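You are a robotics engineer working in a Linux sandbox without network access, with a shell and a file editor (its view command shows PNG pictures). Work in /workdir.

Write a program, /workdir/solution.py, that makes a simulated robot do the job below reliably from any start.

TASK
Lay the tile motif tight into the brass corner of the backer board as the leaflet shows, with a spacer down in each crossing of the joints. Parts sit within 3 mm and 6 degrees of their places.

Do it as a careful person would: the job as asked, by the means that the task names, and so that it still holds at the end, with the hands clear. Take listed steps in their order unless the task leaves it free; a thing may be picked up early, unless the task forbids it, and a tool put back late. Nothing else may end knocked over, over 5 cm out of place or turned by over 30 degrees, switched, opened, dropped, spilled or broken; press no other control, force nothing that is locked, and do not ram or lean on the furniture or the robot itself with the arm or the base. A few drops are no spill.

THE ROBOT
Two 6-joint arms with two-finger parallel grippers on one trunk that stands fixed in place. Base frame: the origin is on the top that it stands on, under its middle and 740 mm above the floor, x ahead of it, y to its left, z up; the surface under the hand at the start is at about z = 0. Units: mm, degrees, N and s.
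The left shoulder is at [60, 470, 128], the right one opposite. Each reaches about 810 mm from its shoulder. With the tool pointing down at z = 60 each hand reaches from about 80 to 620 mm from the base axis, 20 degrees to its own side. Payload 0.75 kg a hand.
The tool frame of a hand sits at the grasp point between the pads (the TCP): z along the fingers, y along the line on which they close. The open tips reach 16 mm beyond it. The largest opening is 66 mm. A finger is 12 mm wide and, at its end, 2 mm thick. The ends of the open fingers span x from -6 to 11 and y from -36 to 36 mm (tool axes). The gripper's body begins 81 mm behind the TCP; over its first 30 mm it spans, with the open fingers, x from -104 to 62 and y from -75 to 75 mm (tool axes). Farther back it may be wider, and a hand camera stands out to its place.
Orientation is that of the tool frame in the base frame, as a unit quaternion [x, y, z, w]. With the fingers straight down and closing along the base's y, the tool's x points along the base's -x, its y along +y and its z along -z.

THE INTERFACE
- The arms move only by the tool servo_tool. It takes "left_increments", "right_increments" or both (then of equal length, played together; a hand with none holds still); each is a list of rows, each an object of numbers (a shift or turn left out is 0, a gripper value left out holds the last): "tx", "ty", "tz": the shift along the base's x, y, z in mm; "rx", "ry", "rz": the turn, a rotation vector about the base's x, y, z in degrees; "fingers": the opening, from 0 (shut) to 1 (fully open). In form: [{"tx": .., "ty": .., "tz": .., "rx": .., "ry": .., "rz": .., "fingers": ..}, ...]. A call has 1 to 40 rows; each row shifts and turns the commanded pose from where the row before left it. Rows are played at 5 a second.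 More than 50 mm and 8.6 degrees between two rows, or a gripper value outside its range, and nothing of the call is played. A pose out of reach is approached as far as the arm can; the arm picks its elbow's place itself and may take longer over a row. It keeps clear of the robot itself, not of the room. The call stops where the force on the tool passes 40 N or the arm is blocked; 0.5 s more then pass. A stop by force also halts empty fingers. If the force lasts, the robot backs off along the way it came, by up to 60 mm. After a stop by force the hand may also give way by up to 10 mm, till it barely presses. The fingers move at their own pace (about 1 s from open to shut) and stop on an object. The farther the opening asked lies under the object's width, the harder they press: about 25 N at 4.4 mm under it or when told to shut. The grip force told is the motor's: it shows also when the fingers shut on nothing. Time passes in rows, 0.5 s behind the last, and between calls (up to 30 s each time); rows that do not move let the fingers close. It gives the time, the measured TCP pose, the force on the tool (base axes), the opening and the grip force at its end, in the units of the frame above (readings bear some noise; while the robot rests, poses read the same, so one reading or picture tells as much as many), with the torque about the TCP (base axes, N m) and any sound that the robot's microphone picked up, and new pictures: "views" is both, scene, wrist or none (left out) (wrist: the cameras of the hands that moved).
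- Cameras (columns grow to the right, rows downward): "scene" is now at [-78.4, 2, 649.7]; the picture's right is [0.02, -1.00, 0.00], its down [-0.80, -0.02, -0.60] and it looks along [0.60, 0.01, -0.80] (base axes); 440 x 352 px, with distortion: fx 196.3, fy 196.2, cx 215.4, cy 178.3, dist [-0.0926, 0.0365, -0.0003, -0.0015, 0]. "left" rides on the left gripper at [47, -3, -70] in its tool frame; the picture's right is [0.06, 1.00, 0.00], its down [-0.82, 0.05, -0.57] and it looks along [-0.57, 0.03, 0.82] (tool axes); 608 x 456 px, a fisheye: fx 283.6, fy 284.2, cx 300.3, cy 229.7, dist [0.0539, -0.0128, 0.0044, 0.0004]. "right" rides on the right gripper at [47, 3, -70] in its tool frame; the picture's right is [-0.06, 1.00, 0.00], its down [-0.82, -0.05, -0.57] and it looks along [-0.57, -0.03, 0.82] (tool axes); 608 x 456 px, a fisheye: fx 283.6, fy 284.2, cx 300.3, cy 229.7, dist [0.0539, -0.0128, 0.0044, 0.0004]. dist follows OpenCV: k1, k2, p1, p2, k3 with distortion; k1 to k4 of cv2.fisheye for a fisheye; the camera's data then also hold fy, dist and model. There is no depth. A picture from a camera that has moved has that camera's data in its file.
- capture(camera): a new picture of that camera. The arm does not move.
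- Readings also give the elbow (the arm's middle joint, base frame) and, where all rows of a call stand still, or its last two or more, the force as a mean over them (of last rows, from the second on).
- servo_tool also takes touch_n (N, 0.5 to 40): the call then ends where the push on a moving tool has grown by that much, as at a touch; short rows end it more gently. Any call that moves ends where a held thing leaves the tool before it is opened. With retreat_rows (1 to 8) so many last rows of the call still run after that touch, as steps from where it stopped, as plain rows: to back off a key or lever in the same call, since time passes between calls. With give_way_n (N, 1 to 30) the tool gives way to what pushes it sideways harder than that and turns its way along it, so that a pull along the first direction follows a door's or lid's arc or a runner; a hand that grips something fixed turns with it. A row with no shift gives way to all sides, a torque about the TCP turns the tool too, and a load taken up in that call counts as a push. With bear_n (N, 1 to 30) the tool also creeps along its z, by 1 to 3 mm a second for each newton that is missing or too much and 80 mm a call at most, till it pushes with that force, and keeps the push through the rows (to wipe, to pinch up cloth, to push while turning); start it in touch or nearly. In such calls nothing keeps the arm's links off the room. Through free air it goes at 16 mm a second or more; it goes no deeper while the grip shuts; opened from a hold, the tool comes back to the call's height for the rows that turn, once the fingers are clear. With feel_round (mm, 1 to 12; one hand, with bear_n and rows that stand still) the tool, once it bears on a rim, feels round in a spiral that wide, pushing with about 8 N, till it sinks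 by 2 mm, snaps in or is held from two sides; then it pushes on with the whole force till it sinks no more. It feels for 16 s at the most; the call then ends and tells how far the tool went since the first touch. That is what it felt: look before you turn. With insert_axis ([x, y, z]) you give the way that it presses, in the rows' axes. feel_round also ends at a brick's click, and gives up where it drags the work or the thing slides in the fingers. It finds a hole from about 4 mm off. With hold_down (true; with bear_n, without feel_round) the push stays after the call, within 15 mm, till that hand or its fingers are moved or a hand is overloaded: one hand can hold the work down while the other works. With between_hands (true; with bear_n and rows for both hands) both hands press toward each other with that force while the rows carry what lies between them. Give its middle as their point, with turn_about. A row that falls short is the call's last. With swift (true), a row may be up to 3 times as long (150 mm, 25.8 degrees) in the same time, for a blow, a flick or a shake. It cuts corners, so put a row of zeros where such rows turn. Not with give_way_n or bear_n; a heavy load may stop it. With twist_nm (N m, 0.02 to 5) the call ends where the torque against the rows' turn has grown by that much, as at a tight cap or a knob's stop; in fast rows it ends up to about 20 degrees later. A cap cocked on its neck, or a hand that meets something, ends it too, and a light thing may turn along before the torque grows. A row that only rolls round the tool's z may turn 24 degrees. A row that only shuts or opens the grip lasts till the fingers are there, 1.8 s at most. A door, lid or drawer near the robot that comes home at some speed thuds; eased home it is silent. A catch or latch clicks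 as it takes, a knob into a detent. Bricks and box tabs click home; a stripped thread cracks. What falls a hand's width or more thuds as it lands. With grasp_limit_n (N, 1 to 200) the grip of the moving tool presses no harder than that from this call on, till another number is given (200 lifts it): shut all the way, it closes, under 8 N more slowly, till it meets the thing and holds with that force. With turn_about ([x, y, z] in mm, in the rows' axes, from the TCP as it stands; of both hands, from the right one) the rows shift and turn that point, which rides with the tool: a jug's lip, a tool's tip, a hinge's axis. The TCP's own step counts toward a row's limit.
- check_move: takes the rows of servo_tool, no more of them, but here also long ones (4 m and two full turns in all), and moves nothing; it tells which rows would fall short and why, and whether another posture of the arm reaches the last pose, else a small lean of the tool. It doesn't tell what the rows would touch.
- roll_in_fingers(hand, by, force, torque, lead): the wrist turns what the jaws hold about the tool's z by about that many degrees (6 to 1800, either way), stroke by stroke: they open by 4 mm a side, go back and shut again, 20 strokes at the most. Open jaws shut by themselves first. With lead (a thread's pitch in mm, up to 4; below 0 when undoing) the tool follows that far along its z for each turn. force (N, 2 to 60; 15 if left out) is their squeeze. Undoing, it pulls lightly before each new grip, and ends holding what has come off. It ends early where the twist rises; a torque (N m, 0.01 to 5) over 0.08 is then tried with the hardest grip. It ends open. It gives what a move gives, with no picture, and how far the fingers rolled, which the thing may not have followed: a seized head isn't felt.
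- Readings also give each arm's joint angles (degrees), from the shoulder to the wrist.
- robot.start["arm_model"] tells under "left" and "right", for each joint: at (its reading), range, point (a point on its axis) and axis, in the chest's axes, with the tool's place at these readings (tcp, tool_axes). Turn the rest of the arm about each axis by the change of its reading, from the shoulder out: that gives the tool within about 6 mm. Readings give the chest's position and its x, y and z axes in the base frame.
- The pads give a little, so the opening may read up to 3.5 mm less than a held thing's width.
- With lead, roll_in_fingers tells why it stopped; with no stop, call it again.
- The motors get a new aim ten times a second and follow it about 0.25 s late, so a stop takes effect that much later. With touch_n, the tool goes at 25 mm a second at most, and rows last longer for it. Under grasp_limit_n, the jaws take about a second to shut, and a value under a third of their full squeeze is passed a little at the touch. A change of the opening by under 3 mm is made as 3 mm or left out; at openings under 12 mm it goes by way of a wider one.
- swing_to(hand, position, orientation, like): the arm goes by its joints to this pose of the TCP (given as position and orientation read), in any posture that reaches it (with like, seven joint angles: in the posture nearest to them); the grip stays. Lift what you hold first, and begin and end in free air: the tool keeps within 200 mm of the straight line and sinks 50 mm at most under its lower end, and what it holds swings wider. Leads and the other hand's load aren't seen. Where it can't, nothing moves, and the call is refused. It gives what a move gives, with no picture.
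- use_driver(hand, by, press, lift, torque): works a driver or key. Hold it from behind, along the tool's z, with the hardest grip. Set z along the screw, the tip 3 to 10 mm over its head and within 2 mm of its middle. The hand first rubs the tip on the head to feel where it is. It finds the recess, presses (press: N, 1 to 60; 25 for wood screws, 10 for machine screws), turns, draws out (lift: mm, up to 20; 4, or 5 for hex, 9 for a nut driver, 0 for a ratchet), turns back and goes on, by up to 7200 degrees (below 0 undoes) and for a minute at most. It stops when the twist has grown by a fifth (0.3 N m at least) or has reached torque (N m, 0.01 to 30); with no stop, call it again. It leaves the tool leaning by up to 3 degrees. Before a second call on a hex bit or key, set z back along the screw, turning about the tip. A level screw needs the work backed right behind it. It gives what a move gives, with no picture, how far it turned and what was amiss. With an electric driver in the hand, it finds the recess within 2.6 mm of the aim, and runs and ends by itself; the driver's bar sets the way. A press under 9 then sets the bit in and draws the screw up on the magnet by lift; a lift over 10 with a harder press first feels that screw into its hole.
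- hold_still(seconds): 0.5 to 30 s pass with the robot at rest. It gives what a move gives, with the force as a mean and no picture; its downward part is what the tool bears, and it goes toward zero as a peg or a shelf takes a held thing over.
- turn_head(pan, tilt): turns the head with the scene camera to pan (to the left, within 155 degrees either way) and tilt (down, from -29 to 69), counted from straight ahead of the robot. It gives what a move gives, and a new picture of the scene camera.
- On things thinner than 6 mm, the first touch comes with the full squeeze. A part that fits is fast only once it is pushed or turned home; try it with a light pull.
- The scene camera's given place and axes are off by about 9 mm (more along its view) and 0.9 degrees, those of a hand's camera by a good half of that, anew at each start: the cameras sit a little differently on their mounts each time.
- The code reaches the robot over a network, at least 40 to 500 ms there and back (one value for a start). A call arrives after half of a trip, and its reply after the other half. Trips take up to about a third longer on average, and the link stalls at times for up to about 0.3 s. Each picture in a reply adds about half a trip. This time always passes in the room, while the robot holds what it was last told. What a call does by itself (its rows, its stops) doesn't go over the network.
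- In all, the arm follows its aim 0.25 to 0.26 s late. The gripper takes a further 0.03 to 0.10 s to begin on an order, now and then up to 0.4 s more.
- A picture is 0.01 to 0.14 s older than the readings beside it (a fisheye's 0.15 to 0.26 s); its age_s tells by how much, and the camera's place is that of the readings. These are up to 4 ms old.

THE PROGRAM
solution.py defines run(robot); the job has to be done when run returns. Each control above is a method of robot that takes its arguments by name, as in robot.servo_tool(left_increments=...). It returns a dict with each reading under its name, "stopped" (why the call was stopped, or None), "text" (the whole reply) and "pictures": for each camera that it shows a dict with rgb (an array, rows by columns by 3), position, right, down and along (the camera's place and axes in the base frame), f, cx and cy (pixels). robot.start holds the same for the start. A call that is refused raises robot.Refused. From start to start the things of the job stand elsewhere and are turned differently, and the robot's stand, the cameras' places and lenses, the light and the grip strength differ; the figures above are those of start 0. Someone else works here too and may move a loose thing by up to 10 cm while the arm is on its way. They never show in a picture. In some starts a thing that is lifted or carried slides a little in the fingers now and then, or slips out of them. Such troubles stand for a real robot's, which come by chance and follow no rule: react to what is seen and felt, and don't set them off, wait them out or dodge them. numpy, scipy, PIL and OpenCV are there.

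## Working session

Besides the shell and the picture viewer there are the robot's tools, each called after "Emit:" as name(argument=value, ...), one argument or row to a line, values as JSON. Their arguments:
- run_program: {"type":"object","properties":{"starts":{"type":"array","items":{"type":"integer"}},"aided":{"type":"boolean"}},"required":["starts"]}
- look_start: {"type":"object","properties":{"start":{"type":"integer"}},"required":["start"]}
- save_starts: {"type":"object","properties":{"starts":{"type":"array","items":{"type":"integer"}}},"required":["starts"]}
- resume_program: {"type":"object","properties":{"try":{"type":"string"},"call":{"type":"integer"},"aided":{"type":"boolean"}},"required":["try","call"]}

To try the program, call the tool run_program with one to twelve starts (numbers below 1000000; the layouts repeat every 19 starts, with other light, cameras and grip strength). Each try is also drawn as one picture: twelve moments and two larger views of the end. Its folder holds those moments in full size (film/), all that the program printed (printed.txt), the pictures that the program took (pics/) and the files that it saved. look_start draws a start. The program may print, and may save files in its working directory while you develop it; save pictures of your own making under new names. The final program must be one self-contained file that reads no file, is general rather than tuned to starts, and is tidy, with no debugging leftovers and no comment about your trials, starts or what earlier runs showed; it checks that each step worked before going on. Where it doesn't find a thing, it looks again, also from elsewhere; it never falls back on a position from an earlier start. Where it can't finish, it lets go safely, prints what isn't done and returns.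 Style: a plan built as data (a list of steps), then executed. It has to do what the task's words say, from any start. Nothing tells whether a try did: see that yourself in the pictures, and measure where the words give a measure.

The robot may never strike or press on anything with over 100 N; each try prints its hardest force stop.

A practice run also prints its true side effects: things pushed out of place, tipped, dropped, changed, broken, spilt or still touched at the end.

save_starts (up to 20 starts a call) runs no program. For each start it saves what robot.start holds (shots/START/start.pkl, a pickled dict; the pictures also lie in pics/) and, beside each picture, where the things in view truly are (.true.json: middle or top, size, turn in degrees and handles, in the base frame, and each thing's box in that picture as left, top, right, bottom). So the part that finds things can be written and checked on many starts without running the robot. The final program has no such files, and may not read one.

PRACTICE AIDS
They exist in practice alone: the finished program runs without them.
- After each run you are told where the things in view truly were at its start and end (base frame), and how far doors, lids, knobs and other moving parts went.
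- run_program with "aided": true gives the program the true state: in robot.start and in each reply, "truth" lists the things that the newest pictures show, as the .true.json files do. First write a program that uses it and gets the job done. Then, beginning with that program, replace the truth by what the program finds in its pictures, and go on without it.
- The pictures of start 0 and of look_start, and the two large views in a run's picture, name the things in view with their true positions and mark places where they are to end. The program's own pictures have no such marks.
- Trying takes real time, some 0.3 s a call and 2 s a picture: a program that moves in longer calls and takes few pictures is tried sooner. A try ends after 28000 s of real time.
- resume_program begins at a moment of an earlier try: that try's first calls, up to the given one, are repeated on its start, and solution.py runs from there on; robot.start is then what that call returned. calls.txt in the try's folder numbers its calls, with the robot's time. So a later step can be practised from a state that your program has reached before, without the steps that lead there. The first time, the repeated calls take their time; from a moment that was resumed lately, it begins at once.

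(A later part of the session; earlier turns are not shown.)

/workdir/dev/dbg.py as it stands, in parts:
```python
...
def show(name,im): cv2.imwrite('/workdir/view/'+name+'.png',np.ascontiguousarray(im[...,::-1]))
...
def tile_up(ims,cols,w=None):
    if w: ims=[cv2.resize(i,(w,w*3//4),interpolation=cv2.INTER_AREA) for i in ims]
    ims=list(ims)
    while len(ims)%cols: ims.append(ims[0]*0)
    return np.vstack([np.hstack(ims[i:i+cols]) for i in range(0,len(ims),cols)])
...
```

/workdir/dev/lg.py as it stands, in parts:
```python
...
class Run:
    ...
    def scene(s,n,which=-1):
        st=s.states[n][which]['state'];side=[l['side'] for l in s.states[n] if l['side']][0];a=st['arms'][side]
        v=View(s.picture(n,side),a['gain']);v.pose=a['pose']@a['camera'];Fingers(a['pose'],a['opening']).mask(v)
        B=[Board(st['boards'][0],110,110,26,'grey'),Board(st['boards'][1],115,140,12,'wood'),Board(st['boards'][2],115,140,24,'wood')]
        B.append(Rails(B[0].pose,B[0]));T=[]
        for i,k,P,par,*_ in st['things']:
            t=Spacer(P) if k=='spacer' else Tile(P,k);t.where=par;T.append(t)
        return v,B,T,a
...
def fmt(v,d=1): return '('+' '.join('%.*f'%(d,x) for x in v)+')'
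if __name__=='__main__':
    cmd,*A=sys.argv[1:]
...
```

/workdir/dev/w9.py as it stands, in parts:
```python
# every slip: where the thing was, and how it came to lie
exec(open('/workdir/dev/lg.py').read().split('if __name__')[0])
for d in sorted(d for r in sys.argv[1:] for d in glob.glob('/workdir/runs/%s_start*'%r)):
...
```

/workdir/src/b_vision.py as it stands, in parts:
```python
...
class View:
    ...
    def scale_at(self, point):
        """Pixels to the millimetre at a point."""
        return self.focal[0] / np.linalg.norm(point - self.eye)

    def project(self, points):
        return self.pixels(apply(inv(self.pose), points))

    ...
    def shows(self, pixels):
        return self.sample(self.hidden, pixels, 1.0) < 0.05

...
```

```bash
cd /workdir && cat > dev/x1.py <<'EOF'
# crops round a true place in all looks after a call
exec(open('/workdir/dev/lg.py').read().split('if __name__')[0])
def crops(run,n0,n1,c,most=6):
    R=Run(run);out=[]
    for n in R.states:
        if not n0<=n<=n1 or R.states[n][0]['what']!='look': continue
        v,B,T,a=R.scene(n);s=v.scale_at(np.array(c));uv=v.project(np.array([c],float))
        if v.shows(uv)[0] and s>.85:
            h=int(55*s);im=cv2.copyMakeBorder(np.clip(v.rgb,0,255).astype('uint8'),h,h,h,h,0);x,y=uv[0].astype(int)
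            im=cv2.resize(im[y:y+2*h,x:x+2*h],(300,300),interpolation=cv2.INTER_CUBIC)[::-1,::-1].copy();cv2.putText(im,'%s %d s%.1f'%(run,n,s),(3,14),0,.45,(255,255,0),1);out.append((-s,n,im))
    return [x[2] for x in sorted(out,key=lambda x:x[:2])[:most*2:2]]
if __name__=='__main__':
    show('a',tile_up(crops('009:7',68,140,(346,-143,20),4)+crops('014:55',157,205,(321,-145,30),4)+crops('014:53',46,182,(284,-215,39),4),4))
EOF
python3 dev/x1.py
```

```text
(no output)
```

View /workdir/view/a.png

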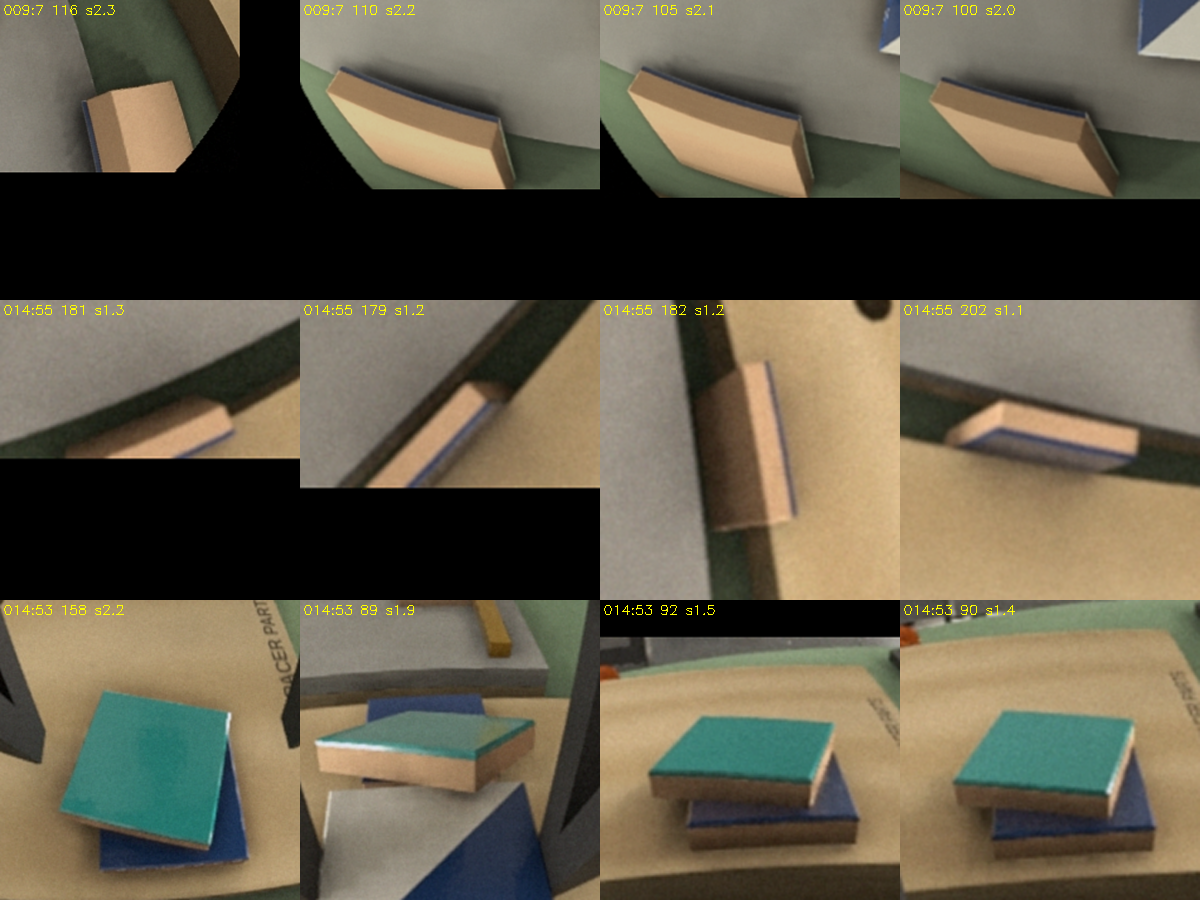

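```bash
cd /workdir; wc -l src/*.py
```

```text
   131 src/a_geometry.py
   423 src/b_vision.py
   251 src/c_things.py
   307 src/d_arm.py
   391 src/e_scene.py
   690 src/f_work.py
    37 src/g_plan.py
  2230 total
```

```bash
cd /workdir; cat src/a_*.py src/b_*.py
```

```text
"""Lays a 3 x 3 tile motif into the brass corner of a backer board and sets its four spacers.

Everything is found by fitting the known shapes of the parts to camera pictures. The same fits
calibrate the arms, whose readings are a few degrees off. Units: mm and degrees, base frame.
"""
import contextlib
import itertools

import cv2
import numpy as np
from scipy.linalg import block_diag
from scipy.ndimage import binary_fill_holes
from scipy.optimize import linear_sum_assignment
from scipy.spatial.transform import Rotation

# ---------------------------------------------------------------------------------- geometry

UP = np.array([0.0, 0.0, 1.0])
RAD = np.pi / 180
ANY_WAY = (0, 90, 180, 270)


def unit(v):
    v = np.asarray(v, float)
    return v / (np.linalg.norm(v, axis=-1, keepdims=True) + 1e-12)


def wrap(angle, period=360.0):
    return (angle + period / 2) % period - period / 2


def rot_x(a):
    c, s = np.cos(a * RAD), np.sin(a * RAD)
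    return np.array([[1.0, 0, 0], [0, c, -s], [0, s, c]])


def rot_y(a):
    c, s = np.cos(a * RAD), np.sin(a * RAD)
    return np.array([[c, 0, s], [0, 1.0, 0], [-s, 0, c]])


def rot_z(a):
    c, s = np.cos(a * RAD), np.sin(a * RAD)
    return np.array([[c, -s, 0], [s, c, 0], [0, 0, 1.0]])


def rot_of(vector):
    return cv2.Rodrigues(np.asarray(vector, float) * RAD)[0]


def vector_of(rot):
    return Rotation.from_matrix(rot).as_rotvec() / RAD


def pose(position=(0, 0, 0), rot=None):
    out = np.eye(4)
    out[:3, 3] = position
    if rot is not None:
        out[:3, :3] = rot
    return out


def inv(frame):
    return pose(-frame[:3, :3].T @ frame[:3, 3], frame[:3, :3].T)


def apply(frame, points):
    return np.asarray(points, float) @ frame[:3, :3].T + frame[:3, 3]


def shifted(frame, by):
    return pose(frame[:3, 3] + by, frame[:3, :3])


def from_twist(twist):
    return pose(twist[:3], rot_of(twist[3:]))


def to_twist(frame):
    return np.r_[frame[:3, 3], vector_of(frame[:3, :3])]


def step_between(a, b):
    """The shift and the turn, both in base axes, that take pose a to pose b."""
    return np.r_[b[:3, 3] - a[:3, 3], vector_of(b[:3, :3] @ a[:3, :3].T)]


def stepped(frame, step):
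    return pose(frame[:3, 3] + step[:3], rot_of(step[3:]) @ frame[:3, :3])


def yaw_of(frame):
    return np.arctan2(frame[1, 0] - frame[0, 1], frame[0, 0] + frame[1, 1]) / RAD


def tilt_of(frame):
    return np.arccos(np.clip(frame[2, 2], -1, 1)) / RAD


def flat(x, y, z, yaw):
    return pose((x, y, z), rot_z(yaw))


def pointing_down(yaw, lean=0.0):
    """Tool axes: the hand camera faces along yaw, and the fingers lean that way by lean."""
    return rot_z(yaw) @ rot_y(180 - lean)


def grid(*axes):
    return np.stack(np.meshgrid(*axes, indexing="ij"), -1).reshape(-1, len(axes))


def variance(*sigmas):
    return np.diag(np.square(np.hstack(sigmas), dtype=float))


def box_distance(points, low, high):
    """Signed distance of points from an axis-aligned box."""
    d = np.maximum(np.asarray(low) - points, points - np.asarray(high))
    return np.linalg.norm(np.maximum(d, 0), axis=-1) + np.minimum(d.max(-1), 0)


def box_hides(eye, points, low, high):
    """Whether an axis-aligned box lies between the eye and each of the points."""
    ray = points - eye
    ray = np.where(np.abs(ray) < 1e-9, 1e-9, ray)
    a, b = (np.asarray(low) - eye) / ray, (np.asarray(high) - eye) / ray
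    near, far = np.minimum(a, b).max(-1), np.maximum(a, b).min(-1)
    return (near < far) & (far > 0) & (near < 1 - 0.5 / np.linalg.norm(ray, axis=-1))


# ---------------------------------------------------------------------------------- pictures

TABLE_RGB = np.array([115.0, 130.0, 100.0])


def above(x, level, soft):
    return np.clip((x - level) / (2 * soft) + 0.5, 0, 1)


def below(x, level, soft):
    return 1 - above(x, level, soft)


# How well a colour fits each class, from r = log(R/G), b = log(B/G) and the brightness l,
# in a picture that is balanced on the green of the table.
COLOURS = {
    "blue": lambda r, b, l: above(b - r, 0.26, 0.08) * above(b, 0.1, 0.06) * above(r, -0.6, 0.1),
    "teal": lambda r, b, l: below(r, -0.36, 0.1) * below(b, 0.1, 0.08) * above(b - r, 0.1, 0.1),
    "yellow": lambda r, b, l: below(b, -0.68, 0.12) * below(r, 0.5, 0.08) * above(r, 0.03, 0.05)
    * below(b + 1.3 * r, -0.3, 0.12),
    "orange": lambda r, b, l: np.maximum(
        above(r + 0.35 * b, 0.2, 0.06) * below(b + 0.3 * r, 0.02, 0.06),
        above(r, 0.09, 0.03) * above(r + b, 0.04, 0.02) * below(b, 0.03, 0.03) * above(l, 0.75, 0.1)),
    "table": lambda r, b, l: below(r, 0.5, 0.08) * above(r, -0.35, 0.08) * below(b, -0.15, 0.05),
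    "wood": lambda r, b, l: above(r, 0.09, 0.03) * below(r, 0.48, 0.08) * below(b, -0.22, 0.05)
    * above(b + 1.3 * r, -0.35, 0.12),
    "grey": lambda r, b, l: neutral(r, b) * above(l, 0.55, 0.15) * below(l, 1.75, 0.2),
    "white": lambda r, b, l: neutral(r, b) * (0.6 * above(l, 0.8, 0.15) + 0.4 * above(l, 1.4, 0.2)),
    "dark": lambda r, b, l: below(np.hypot(r - 0.03, b + 0.04), 0.2, 0.08) * below(l, 0.85, 0.2),
}
# These may mirror a window, and then show only as pale faces beside dark joints.
GLAZES = ("blue", "teal", "yellow")


def neutral(r, b):
    return below(np.abs(r - 0.04), 0.09, 0.04) * below(np.abs(b + 0.07), 0.16, 0.05)


def colour_fit(name, rgb):
    c = np.log(rgb + 8)
    return COLOURS[name](c[..., 0] - c[..., 1], c[..., 2] - c[..., 1], rgb[..., 1] / TABLE_RGB[1])


class View:
    """A picture with its lens, its camera's pose and what the robot itself hides in it."""

    def __init__(self, picture, gain=None):
        self.focal = np.array([picture["f"], picture["fy"]])
        self.middle = np.array([picture["cx"], picture["cy"]])
        self.dist = np.asarray(picture["dist"], float)
        self.fisheye = picture["model"] == "fisheye"
        axes = np.array([picture["right"], picture["down"], picture["along"]], float).T
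        self.pose = pose(picture["position"], Rotation.from_matrix(axes).as_matrix())
        raw = np.asarray(picture["rgb"], np.float32)[..., :3]
        self.gain = self.balance(raw, gain)
        self.rgb = (raw * self.gain).astype(np.float32)
        # Where the sensor is at its limit, warm colours are redder than they show.
        warm = below(self.rgb[..., 2] / (self.rgb[..., 1] + 1), 0.63, 0.05)
        self.rgb[..., 0] *= 1 + 0.2 * above(raw[..., 0], 250, 4) * warm
        self.glare = above(raw.min(-1), 235, 10)
        self.hidden = np.zeros(raw.shape[:2], np.float32)
        if self.fisheye:
            self.hidden[:] = 1
            cv2.circle(self.hidden, tuple(int(v) for v in self.middle), 312, 0, -1)
        self.maps = {}

    @staticmethod
    def balance(raw, earlier):
        c = raw[::3, ::3].reshape(-1, 3) + 1
        r, b = np.log(c[:, 0] / c[:, 1]), np.log(c[:, 2] / c[:, 1])
        table = c[(r < -0.04) & (r > -0.3) & (b < -0.14) & (b > -0.5) & (c[:, 1] > 45)]
        if earlier is not None and len(table) < 3000:
            return earlier
        if len(table) < 30:
            return np.ones(3)
        hue = np.median(table / table[:, 1:2], axis=0)
        return TABLE_RGB / (hue * np.percentile(table[:, 1], 60))

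    def colour(self, name, blur=1):
        """How well each pixel fits a colour class."""
        if (name, blur) not in self.maps:
            self.maps[name, blur] = (colour_fit(name, self.rgb).astype(np.float32) if blur == 1
                                     else cv2.blur(self.colour(name), (blur, blur)))
        return self.maps[name, blur]

    def pixels(self, p):
        """Pixels of points given in the camera's frame."""
        k = self.dist
        if self.fisheye:
            radius = np.hypot(p[..., 0], p[..., 1]) + 1e-9
            angle = np.arctan2(radius, p[..., 2])
            s = angle * angle
            bent = angle * (1 + s * (k[0] + s * (k[1] + s * (k[2] + s * k[3]))))
            return p[..., :2] * (bent / radius)[..., None] * self.focal + self.middle
        depth = np.maximum(p[..., 2], 1.0)
        x, y = np.clip(p[..., 0] / depth, -3, 3), np.clip(p[..., 1] / depth, -3, 3)
        s = x * x + y * y
        g = 1 + s * (k[0] + s * (k[1] + s * k[4]))
        bent = np.stack([x * g + 2 * k[2] * x * y + k[3] * (s + 2 * x * x),
                         y * g + k[2] * (s + 2 * y * y) + 2 * k[3] * x * y], -1)
        return bent * self.focal + self.middle

    @property
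    def eye(self):
        return self.pose[:3, 3]

    def scale_at(self, point):
        """Pixels to the millimetre at a point."""
        return self.focal[0] / np.linalg.norm(point - self.eye)

    def project(self, points):
        return self.pixels(apply(inv(self.pose), points))

    def rays(self, pixels):
        """Unit directions of pixels in the base frame."""
        d = (np.asarray(pixels, float).reshape(-1, 2) - self.middle) / self.focal
        if self.fisheye:
            k, bent = self.dist, np.linalg.norm(d, axis=1) + 1e-9
            angle = bent
            for _ in range(8):
                s = angle * angle
                angle = bent / (1 + s * (k[0] + s * (k[1] + s * (k[2] + s * k[3]))))
            local = np.c_[d * (np.sin(angle) / bent)[:, None], np.cos(angle)]
        else:
            local = np.c_[d, np.ones(len(d))]
            for _ in range(12):
                local[:, :2] += d - (self.pixels(local) - self.middle) / self.focal
        return unit(local) @ self.pose[:3, :3].T

    def on_plane(self, pixels, height):
        rays = self.rays(pixels)
        reach = (height - self.pose[2, 3]) / np.minimum(rays[:, 2], -0.02)
        return self.pose[:3, 3] + rays * reach[:, None]

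    @staticmethod
    def sample(image, pixels, outside=0.0):
        uv = np.asarray(pixels, np.float32)
        if not uv.size:
            return np.zeros(uv.shape[:-1] + image.shape[2:])
        rows = uv.reshape(-1, uv.shape[-2], 2)
        out = cv2.remap(image, rows[..., 0], rows[..., 1], cv2.INTER_LINEAR,
                        borderMode=cv2.BORDER_CONSTANT, borderValue=(outside,) * 3)
        return out.reshape(uv.shape[:-1] + image.shape[2:])

    def shows(self, pixels):
        return self.sample(self.hidden, pixels, 1.0) < 0.05

    def hide(self, points, margin=2):
        """Masks the convex hull of points."""
        hull = cv2.convexHull(np.clip(self.project(points), -999, 1999).astype(np.float32))
        hull = hull.round().astype(np.int32)
        cv2.fillConvexPoly(self.hidden, hull, 1)
        cv2.polylines(self.hidden, [hull], True, 1, 2 * margin + 1)


# ---------------------------------------------------------------------------------- edge fits

class Body:
    """A rigid thing, which may ride on a parent.

    doubt is the covariance of its shift and turn in the parent's axes, before a fit and after.
    """

    boxes = ()
    fringe = 0.0

    def __init__(self, frame, parent=None):
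        self.parent = parent
        self.pose = frame
        self.doubt = self.doubt_after = np.zeros((6, 6))
        self.seen = self.expected = self.match = 0
        self.sides = {}

    @property
    def pose(self):
        return self.local if self.parent is None else self.parent.pose @ self.local

    @pose.setter
    def pose(self, frame):
        self.local = frame if self.parent is None else inv(self.parent.pose) @ frame

    @property
    def position(self):
        return self.pose[:3, 3]

    @property
    def share(self):
        """The part of its expected edges that the last fit found."""
        return self.seen / max(self.expected, 1)

    def ride_on(self, parent):
        frame = self.pose
        self.parent = parent
        self.pose = frame

    def lines(self, eye):
        """The edges seen from the eye: (from, to, inward direction, colour within, name)."""
        return []

    def samples(self, view):
        """Own points along the edges, their pixels, outward normals, colours and edge names."""
        frame = self.pose
        a, b, within, colours, names = map(np.array, zip(*self.lines(apply(inv(frame), view.eye))))
        ends = view.project(apply(frame, [a, (a + b) / 2, b]))
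        length = np.linalg.norm(np.diff(ends, axis=0), axis=2).sum(0)
        counts = np.clip(length / 4, 3, 45).astype(int)
        margins = np.minimum(0.3, 3 / np.maximum(length, 1))
        along = np.concatenate([np.linspace(m, 1 - m, n) for m, n in zip(margins, counts)])
        line = np.repeat(np.arange(len(a)), counts)
        points = a[line] + along[:, None] * (b - a)[line]
        uv, ahead, inside = view.project(
            apply(frame, [points, points + 0.1 * unit(b - a)[line], points + 0.1 * within[line]]))
        normal = unit(ahead - uv)[:, ::-1] * (1, -1)
        normal *= -np.sign((normal * (inside - uv)).sum(1))[:, None]
        return points, uv, normal, colours[line], names[line]

    def play(self, view, points, found, normal):
        """By how many pixels the edges that were found may fairly miss their samples."""
        return np.zeros(len(points))

    def distance(self, points):
        local = apply(inv(self.pose), points)
        return np.min([box_distance(local, *box) for box in self.boxes], axis=0)

    def hides(self, eye, points):
        to_local = inv(self.pose)
        eye, points = apply(to_local, eye), apply(to_local, points)
        return np.any([box_hides(eye, points, *box) for box in self.boxes], axis=0)


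def rectangle(half_x, half_y):
    return [(-half_x, -half_y), (half_x, -half_y), (half_x, half_y), (-half_x, half_y)]


def outline(eye, corners, top, foot, colours, grazing=0.0):
    """Silhouette lines of an upright prism whose corners run anticlockwise.

    The foot of a face that is seen at a slope under grazing is left out.
    """
    lines = []
    colours = [colours] * len(corners) if isinstance(colours, str) else colours
    for i, (a, b) in enumerate(zip(corners, corners[1:] + corners[:1])):
        inward = unit([a[1] - b[1], b[0] - a[0], 0])
        outside = (a - eye[:2]) @ inward[:2]
        if not 0 < outside < grazing * (eye[2] - foot):
            z = foot if outside > 0 else top
            lines.append(((*a, z), (*b, z), inward, colours[i], str(i)))
    return lines


def edge_samples(view, body, others=()):
    """The samples of a body's edges that nothing hides."""
    samples = body.samples(view)
    points, uv, normal = samples[:3]
    keep = view.shows(uv + 2 * normal) & view.shows(uv - 2 * normal)
    lifted = apply(body.pose, points) + UP * 0.7
    for other in others:
        if other is not body:
            keep &= ~other.hides(view.eye, lifted)
    return [values[keep] for values in samples]


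def match_edges(view, uv, normal, colours, window):
    """Looks along each normal for the border of the colour within. Gives offsets and weights."""
    if not len(uv):
        return np.zeros(0), np.zeros(0)
    pad = 4
    offsets = np.arange(-window - pad, window + pad + 1)
    at = uv[:, None] + offsets[None, :, None] * normal[:, None]
    side = np.c_[normal[:, 1], -normal[:, 0]][:, None] * 1.2
    rgb = sum(view.sample(view.rgb, at + k * side) for k in (-1, 0, 1)) / 3
    count = 2 * window + 1

    def part(values, k):
        return values[:, pad + k:pad + k + count]

    inner, outer = (part(rgb, -2) + part(rgb, -3)) / 2, (part(rgb, 2) + part(rgb, 3)) / 2
    change = np.linalg.norm(np.log(inner + 15) - np.log(outer + 15), axis=-1)
    way = unit(inner - outer)
    slope = [((part(rgb, k - 1) - part(rgb, k + 1)) * way).sum(-1) for k in (-1, 0, 1)]
    score = above(change, 0.22, 0.14) * ((slope[1] >= slope[0]) & (slope[1] > slope[2]))
    score *= np.clip(slope[1] / (np.linalg.norm(inner - outer, axis=-1) + 1e-6), 0, 0.7) / 0.7
    free = view.shows(at)
    score *= part(free, -2) & part(free, 2)
    for name in set(colours):
        rows = colours == name
        alike = colour_fit(name, outer[rows])
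        brighter = inner[rows][..., 1] > outer[rows][..., 1]
        if name == "white":
            alike = np.where(brighter, 0.3 * alike, 1.0)
        elif name in ("wood", "grey"):
            alike = np.where(inner[rows][..., 1] > 1.25 * outer[rows][..., 1], 0.3 * alike, alike)
        elif name == "dark":
            alike = np.where(brighter, alike, 0.3 * alike)
        suits = colour_fit(name, inner[rows]) * (1 - 0.9 * alike)
        if name in GLAZES:
            pale = inner[rows].min(-1)
            suits = np.maximum(suits, above(pale, 95, 10) * below(outer[rows].max(-1), 0.5 * pale, 10))
        score[rows] *= suits
    best = (score * np.exp(-0.5 * (offsets[pad:-pad] / (window + 0.5)) ** 2)).argmax(1)
    rows = np.arange(len(uv))
    before, peak, after = (s[rows, best] for s in slope)
    fine = np.clip(0.5 * (before - after) / np.minimum(before - 2 * peak + after, -1e-6), -1, 1)
    return best - window + fine, above(score[rows, best], 0.25, 0.15)


def fit(view, bodies, windows, blockers=(), prior=None, pivot=None, guess=()):
    """Moves the bodies, and with a prior also the camera, onto the picture's edges.

    prior is the covariance of the camera's step about the pivot and of the first bodies' steps,
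    and guess what these begin as. Gives all the steps and their covariance.
    """
    pivot = view.eye.copy() if pivot is None else pivot
    doubt = block_diag(np.zeros((6, 6)), *(body.doubt for body in bodies))
    if prior is not None:
        doubt[:len(prior), :len(prior)] = prior
    belief = np.linalg.inv(doubt + 1e-8 * np.eye(len(doubt)))
    first, first_camera = [b.local for b in bodies], view.pose
    state = np.r_[guess, np.zeros(len(doubt) - len(guess))].reshape(-1, 6)

    def take_steps():
        view.pose = pose(pivot) @ from_twist(state[0]) @ pose(-pivot) @ first_camera
        for moved, frame, step in zip(bodies, first, state[1:]):
            moved.local = stepped(frame, step)

    take_steps()
    for window in windows:
        matches = []
        for body in bodies:
            points, uv, normal, colours, names = edge_samples(view, body, [*bodies, *blockers])
            reach = max(window, int(body.fringe * view.scale_at(body.position)))
            offset, weight = match_edges(view, uv, normal, colours, reach)
            found = uv + offset[:, None] * normal
            play = body.play(view, points, found, normal)
            matches.append((points, found, normal, weight, play, names, names[:, None] == names))
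        for scale in np.maximum(window * np.array([1.0, 0.6, 0.35, 0.2]), 0.6):
            stiffness, pull = belief.copy(), -belief @ state.ravel()
            for body, (points, found, normal, weight, play, names, alike) in zip(bodies, matches):
                world = apply(body.pose, points)
                local = apply(inv(view.pose), world)
                uv = view.pixels(local)
                miss = ((found - uv) * normal).sum(1)
                slope = ((view.pixels(local + 0.01 * np.eye(3)[:, None]) - uv) * normal).sum(2).T
                slope = slope @ view.pose[:3, :3].T / 0.01
                rows = np.zeros((len(points),) + state.shape)
                rows[:, 0] = -np.c_[slope, np.cross(world - pivot - state[0, :3], slope) * RAD]
                mover = body
                while mover in bodies:
                    axes = np.eye(3) if mover.parent is None else mover.parent.pose[:3, :3]
                    turn = np.cross(world - mover.position, slope) * RAD
                    rows[:, 1 + bodies.index(mover)] = np.c_[slope @ axes, turn @ axes]
                    mover = mover.parent
                rows = rows.reshape(len(points), state.size)
                w = weight / (1 + (miss / (scale + play)) ** 2) ** 2
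                w /= 0.3 + (0.03 + 0.3 * play ** 2) * (alike @ w) + 0.1 * scale ** 2
                stiffness += rows.T @ (rows * w[:, None])
                pull += rows.T @ (miss * w)
                good = (weight > 0.3) & (np.abs(miss) < 1.2 + play)
                body.seen, body.expected = int(good.sum()), len(points)
                body.sides = {name: int(good[names == name].sum()) for name in set(names)}
            state += np.linalg.solve(stiffness, pull).reshape(state.shape)
            take_steps()
    covariance = np.linalg.inv(stiffness)
    for i, body in enumerate(bodies, 1):
        body.doubt_after = covariance[6 * i:6 * i + 6, 6 * i:6 * i + 6]
    return state.ravel(), covariance


def contrast(view, at, normal, colours, reach):
    """How much better each sample's colour fits within its edge than outside, and if it shows."""
    inner, outer = at - normal * reach, at + normal * reach
    gain = np.zeros(at.shape[:-1])
    for name in set(colours):
        rows, image = colours == name, view.colour(name, int(reach) | 1)
        gain[:, rows] = view.sample(image, inner[:, rows]) - view.sample(image, outer[:, rows])
    shown = view.shows(inner) & view.shows(outer)
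    return gain * shown, shown


def gathered(view, bodies, blockers, count):
    """About so many samples of the bodies' edges: base-frame points, normals and colours."""
    samples = [edge_samples(view, body, [*bodies, *blockers]) for body in bodies]
    points = np.vstack([apply(body.pose, own[0]) for body, own in zip(bodies, samples)])
    some = slice(None, None, max(len(points) // count, 1))
    return [points[some]] + [np.concatenate([own[k] for own in samples])[some] for k in (2, 3)]


def search(view, bodies, frames, span, step, blockers=()):
    """Tries the first body, with its riders, at these poses, each shifted level by up to span.

    Gives the best pose near each of them, the best first.
    """
    first, found = bodies[0].local, []
    steps = np.arange(-round(span / step), round(span / step) + 1) * step
    shifts = grid(steps, steps, [0.0])
    for frame in frames:
        bodies[0].pose = frame
        points, normal, colours = gathered(view, bodies, blockers, 40 * len(bodies))
        score = np.zeros(1)
        if len(points) >= 8:
            reach = max(step * view.scale_at(frame[:3, 3]), 1.5)
            gain, shown = contrast(view, view.project(points + shifts[:, None]), normal, colours, reach)
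            score = gain.sum(1) / (shown.sum(1) + 10)
        found.append((score.max(), shifted(frame, shifts[score.argmax()])))
    bodies[0].local = first
    return [frame for _, frame in sorted(found, key=lambda pair: -pair[0])]


def align(view, bodies, prior, pivot):
    """Draws steps of the camera about the pivot, and gives those that suit the picture best."""
    points, normal, colours = gathered(view, bodies, (), 150)
    chance, belief = np.random.default_rng(0), np.linalg.inv(prior)
    best = np.zeros((1, 6))
    for spread, reach in ((1.2, 12), (0.5, 7), (0.25, 4), (0.12, 3)):
        steps = chance.multivariate_normal(np.zeros(6), prior * spread ** 2, 1500)
        steps += best[np.arange(len(steps)) % len(best)]
        rots = Rotation.from_rotvec(steps[:, 3:] * RAD).as_matrix()
        at = view.project((points - pivot - steps[:, None, :3]) @ rots + pivot)
        score = contrast(view, at, normal, colours, reach)[0].sum(1) - ((steps @ belief) * steps).sum(1) / 2
        best = steps[np.argsort(-score)[:10]]
    return best[0]
```

```bash
cd /workdir; cat src/c_*.py
```

```text
# ---------------------------------------------------------------------------------- the things

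TIP = np.array([3.6, 0.0, 16.3])
TILE, TILE_HEIGHT, PITCH = 50.0, 10.0, 53.0
BACKER_TOP, RAIL_TOP, RAIL = 26.0, 36.0, 78.5
DISC, KNOB, KNOB_TOP, BLADE, BLADE_DEPTH = 13.0, 6.0, 17.0, 8.0, 7.0


def finger_section(height):
    """The x span of a finger, and its y span outward from the jaw, at a height above its tip."""
    return ((TIP[0] - 5 - 0.358 * height, TIP[0] + 5 + 0.205 * height),
            (0.098 * height - 0.07, 1.43 + 0.42 * height))


def finger_corner(opening, side, height, i, j):
    xs, ys = finger_section(height)
    return (xs[i], side * (opening / 2 + ys[j]), TIP[2] - height)


def finger_points(opening, sides=(-1, 1)):
    """Points on the fingers, in the tool frame."""
    points = []
    for height in (0, 3, 6, 9, 12, 16, 20, 25, 30, 36, 44, 52, 62, 74, 86):
        (x0, x1), ys = finger_section(height)
        points += [(x, side * (opening / 2 + y), TIP[2] - height)
                   for x in np.linspace(x0, x1, 4) for y in ys for side in sides]
    return np.array(points)


# The slide rail, the motor's housing, the camera and the wrist, in the tool frame.
HAND_POINTS = np.vstack([grid(np.linspace(-35, 30, 3), np.linspace(-75, 75, 7), (-81, -111)),
                         grid((-104, -75, -45), (-35, 0, 35), (-95, -135)),
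                         grid((45, 66), (-24, 0, 24), (-67, -100)),
                         grid((-45, 45), (-45, 45), (-150, -200))])
WHOLE_HAND = np.vstack([HAND_POINTS, finger_points(66)[::7]])


class Fingers(Body):
    """Both fingers of a hand, in the tool frame."""

    def __init__(self, frame, opening):
        super().__init__(frame)
        self.opening = opening

    def lines(self, eye):
        lines = []
        for side in (-1, 1):
            for a, b, within, name in (((0, 0, 0), (55, 0, 0), (1, 0, 0), "far"),
                                       ((0, 0, 0), (0, 1, 0), (0, 0, -1), "end"),
                                       ((0, 1, 1), (32, 1, 1), (0, -side, 0), "near")):
                lines.append((finger_corner(self.opening, side, *a),
                              finger_corner(self.opening, side, *b), within, "dark", f"{name}{side}"))
        return lines

    def mask(self, view):
        heights = (0, 10, 20, 30, 40, 50, 60, 72, 85)
        for side in (-1, 1):
            for span in zip(heights, heights[1:]):
                points = [finger_corner(self.opening, side, height, i, j)
                          for height in span for i in (0, 1) for j in (0, 1)]
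                if span[0] >= 40:
                    points += [(x, y + side * 40, z) for x, y, z in points]
                view.hide(apply(self.pose, points))


class Board(Body):
    """A board, with its frame on the table under its middle."""

    def __init__(self, frame, half_x, half_y, height, colour):
        super().__init__(frame)
        self.corners, self.height, self.colour = rectangle(half_x, half_y), height, colour
        self.boxes = [((-half_x, -half_y, 0), (half_x, half_y, height))]
        self.vertices = grid(*zip(*self.boxes[0]))

    def lines(self, eye):
        return outline(eye, self.corners, self.height, self.height, self.colour)

    def within(self, points):
        """How far points lie inside its outline, seen from above."""
        return -box_distance(apply(inv(self.pose), points)[..., :2], *self.corners[::2])


class Rails(Body):
    """The brass corner, at -x, +y of the backer board on which it rides."""

    OUTER = RAIL + 12
    boxes = [((-OUTER, RAIL, BACKER_TOP), (100, OUTER, RAIL_TOP)),
             ((-OUTER, -100, BACKER_TOP), (-RAIL, OUTER, RAIL_TOP))]

    def lines(self, eye):
        inner, outer = RAIL + 0.15, self.OUTER - 0.15
        corners = [(-outer, -99.7), (-inner, -99.7), (-inner, inner), (99.7, inner), (99.7, outer),
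                   (-outer, outer)]
        return outline(eye, corners, RAIL_TOP + 0.1, BACKER_TOP, "yellow", grazing=0.4)

    def mask(self, view, margin):
        for low, high in self.boxes:
            along = np.subtract(high, low) * (np.subtract(high, low) > 50) / 8
            for i in range(8):
                view.hide(apply(self.pose, grid(*zip(low + i * along, high - (7 - i) * along))), margin)


class Tile(Body):
    """A tile, with its frame at the middle of its face. A corner tile is white at -x, +y."""

    fringe = 1.5
    boxes = [((-25, -25, -TILE_HEIGHT), (25, 25, 0))]
    vertices = grid((-25, 25), (-25, 25), (-TILE_HEIGHT, 0))
    hull = grid(np.linspace(-25, 25, 5), np.linspace(-25, 25, 5), (-TILE_HEIGHT, 0))

    def __init__(self, frame, kind):
        super().__init__(frame)
        self.kind, self.slot = kind, None

    def lines(self, eye):
        colours = ["blue", "blue", "white", "white"] if self.kind == "corner" else self.kind
        lines = outline(eye, rectangle(25, 25), 0, -self.fringe / 2, colours)
        if self.kind == "corner":
            lines.append(((-22, -22, 0), (22, 22, 0), unit([1, -1, 0]), "blue", "split"))
        return lines

    def play(self, view, points, found, normal):
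        """The glaze runs a little way down the sides, and it may glint along the face's rim."""
        scale = view.scale_at(self.position)
        side, face = view.project(apply(self.pose, [points, points * (1, 1, 0)]))
        across = np.array([-3, 2, 3 + 1.3 * scale])[:, None, None] * normal
        inner, rim, beyond = view.sample(view.rgb, found + across).min(-1)
        glints = rim > 1.3 * np.maximum(inner, beyond) + 10
        return np.abs(((side - face) * normal).sum(1)) + 1.2 * scale * glints

    def face_fit(self, view):
        """How much of its face, as far as that shows, has its colour."""
        points = grid(*[np.linspace(-21, 21, 7)] * 2, [0])
        if self.kind == "corner":
            points = points[points[:, 0] > points[:, 1]]
        pixels = view.project(apply(self.pose, points))
        colour = view.colour("blue" if self.kind == "corner" else self.kind)
        return view.sample(colour, pixels)[view.shows(pixels)].sum() / (view.shows(pixels).sum() + 1e-6)

    def mask(self, view, margin=2):
        view.hide(apply(self.pose, self.hull), margin)

    def left_at(self, frame):
        """Its like, as it comes to rest when it is let go of at a pose."""
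        return Tile(frame, self.kind)

    def rate(self, view, blockers=()):
        """How well it explains a view to which it has just been fitted, from 0 to 1."""
        return self.share


def ring(radius, z, count=24):
    angles = np.arange(count) * 2 * np.pi / count
    return np.c_[radius * np.cos(angles), radius * np.sin(angles), np.full(count, z)]


class Spacer(Body):
    """A spacer, with its frame under the middle of its disc and its knob along z."""

    kind, slot = "spacer", None
    blade = np.vstack([grid((-BLADE, BLADE), (-1.2, 1.2), (0, 1.6 - BLADE_DEPTH)),
                       grid((-BLADE, BLADE), (-0.2, 0.2), [-BLADE_DEPTH])])
    parts = {"disc": np.vstack([ring(DISC, 0, 32), ring(DISC, 2, 32)]),
             "knob": np.vstack([ring(KNOB, 2), ring(KNOB, KNOB_TOP - 1), ring(KNOB - 1, KNOB_TOP)]),
             "blade x": blade, "blade y": blade[:, [1, 0, 2]]}
    vertices = hull = np.vstack(list(parts.values()))

    def samples(self, view):
        frame, found = self.pose, []
        pixels = {name: view.project(apply(frame, part)).astype(np.float32)
                  for name, part in self.parts.items()}
        order = {name: cv2.convexHull(uv, returnPoints=False).ravel() for name, uv in pixels.items()}
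        rims = {name: pixels[name][order[name]] for name in pixels}
        normals = {name: unit(np.roll(rim, -1, 0) - rim)[:, ::-1] * (1, -1)
                   for name, rim in rims.items()}
        for name, rim in rims.items():
            sides = np.linalg.norm(np.roll(rim, -1, 0) - rim, axis=1) + 1e-6
            ends = np.cumsum(sides)
            count = int(np.clip(ends[-1] / (1.5 if "blade" in name else 2.5), 8, 90))
            at = (np.arange(count) + 0.5) * ends[-1] / count
            side = np.searchsorted(ends, at)
            along = (1 - (ends[side] - at) / sides[side])[:, None]
            corners = self.parts[name][order[name]]
            points = corners[side] + along * (np.roll(corners, -1, 0) - corners)[side]
            uv = view.project(apply(frame, points))
            keep = np.ones(count, bool)
            for other in set(rims) - {name}:
                for probe in (uv, uv + 2.5 * normals[name][side]):
                    keep &= ((probe[:, None] - rims[other]) * normals[other]).sum(2).max(1) > 0.5
            quarter = (np.arctan2(*normals[name][side].T) // (np.pi / 2)).astype(int)
            found.append((points[keep], uv[keep], normals[name][side][keep],
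                          np.full(count, "orange")[keep],
                          np.array([f"{name} {k}" for k in quarter])[keep]))
        return [np.concatenate(values) for values in zip(*found)]

    def distance(self, points):
        local = apply(inv(self.pose), points)
        flat_points = np.stack([np.hypot(local[..., 0], local[..., 1]), local[..., 2]], -1)
        drums = [(DISC, 0, 2), (BLADE, -BLADE_DEPTH, 0), (KNOB, 2, KNOB_TOP)]
        return np.min([box_distance(flat_points, (-r, a), (r, b)) for r, a, b in drums], axis=0)

    def hides(self, eye, points):
        middle = apply(self.pose, (0, 0, 4))
        rays = unit(points - eye)
        reach = rays @ (middle - eye)
        near = np.linalg.norm(eye + rays * reach[:, None] - middle, axis=1) < DISC + 3
        return near & (reach < np.linalg.norm(points - eye, axis=1) + DISC)

    def mask(self, view, margin=2):
        for part in self.parts.values():
            view.hide(apply(self.pose, part), margin)

    def left_at(self, frame):
        """Its like, as it comes to rest when it is let go of at a pose."""
        tilt = 0 if tilt_of(frame) < 15 else 54.5 if tilt_of(frame) < 68 else 116
        rot = rot_z(np.arctan2(frame[1, 2], frame[0, 2]) / RAD) @ rot_y(tilt)
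        return Spacer(resting(self.vertices, rot, *frame[:2, 3], apply(frame, self.vertices)[:, 2].min()))

    def rate(self, view, blockers=()):
        """How well its silhouette and its edges suit the orange round it, from 0 to 1."""
        middle = view.project(apply(self.pose, (0, 0, 4)))
        half = int(24 * view.scale_at(self.position))
        corner = middle.round() - half
        pixels = corner + grid(np.arange(2 * half), np.arange(2 * half))[:, ::-1]
        drawn = np.zeros((2 * half, 2 * half), np.uint8)
        for part in self.parts.values():
            points = apply(self.pose, part)
            for other in blockers:
                if other is not self and other.distance(self.position) < 40:
                    points = points[~other.hides(view.eye, points + UP)]
            if len(points) > 2:
                uv = cv2.convexHull((view.project(points) - corner).astype(np.float32))
                cv2.fillConvexPoly(drawn, (uv * 16).astype(np.int32), 255, shift=4)
        rows = pixels.reshape(2 * half, 2 * half, 2)
        shown = view.shows(rows) & (view.sample(view.glare, rows) < 0.5)
        orange = view.sample(view.colour("orange"), rows)
        both = np.minimum(drawn / 255, orange)[shown].sum()
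        return 0.75 * both / (np.maximum(drawn / 255, orange)[shown].sum() + 1) + 0.25 * self.share


# A spacer stands on its cross or its knob, or lies on its rim and one blade, two blades or its knob.
SPACER_RESTS = ([rot_z(a) @ rot_y(tilt) for tilt in (0, 180) for a in range(0, 90, 18)]
                + [rot_z(a) @ rot_y(tilt) @ rot_z(spin) for a in range(0, 360, 15)
                   for tilt, spin in ((44.4, 45), (54.5, 0), (116, 0), (116, 30), (116, 60))])


def resting(vertices, rot, x, y, height):
    """The pose in which a thing that is turned by rot touches a level top."""
    return pose((x, y, height - (vertices @ rot[2]).min()), rot)
```

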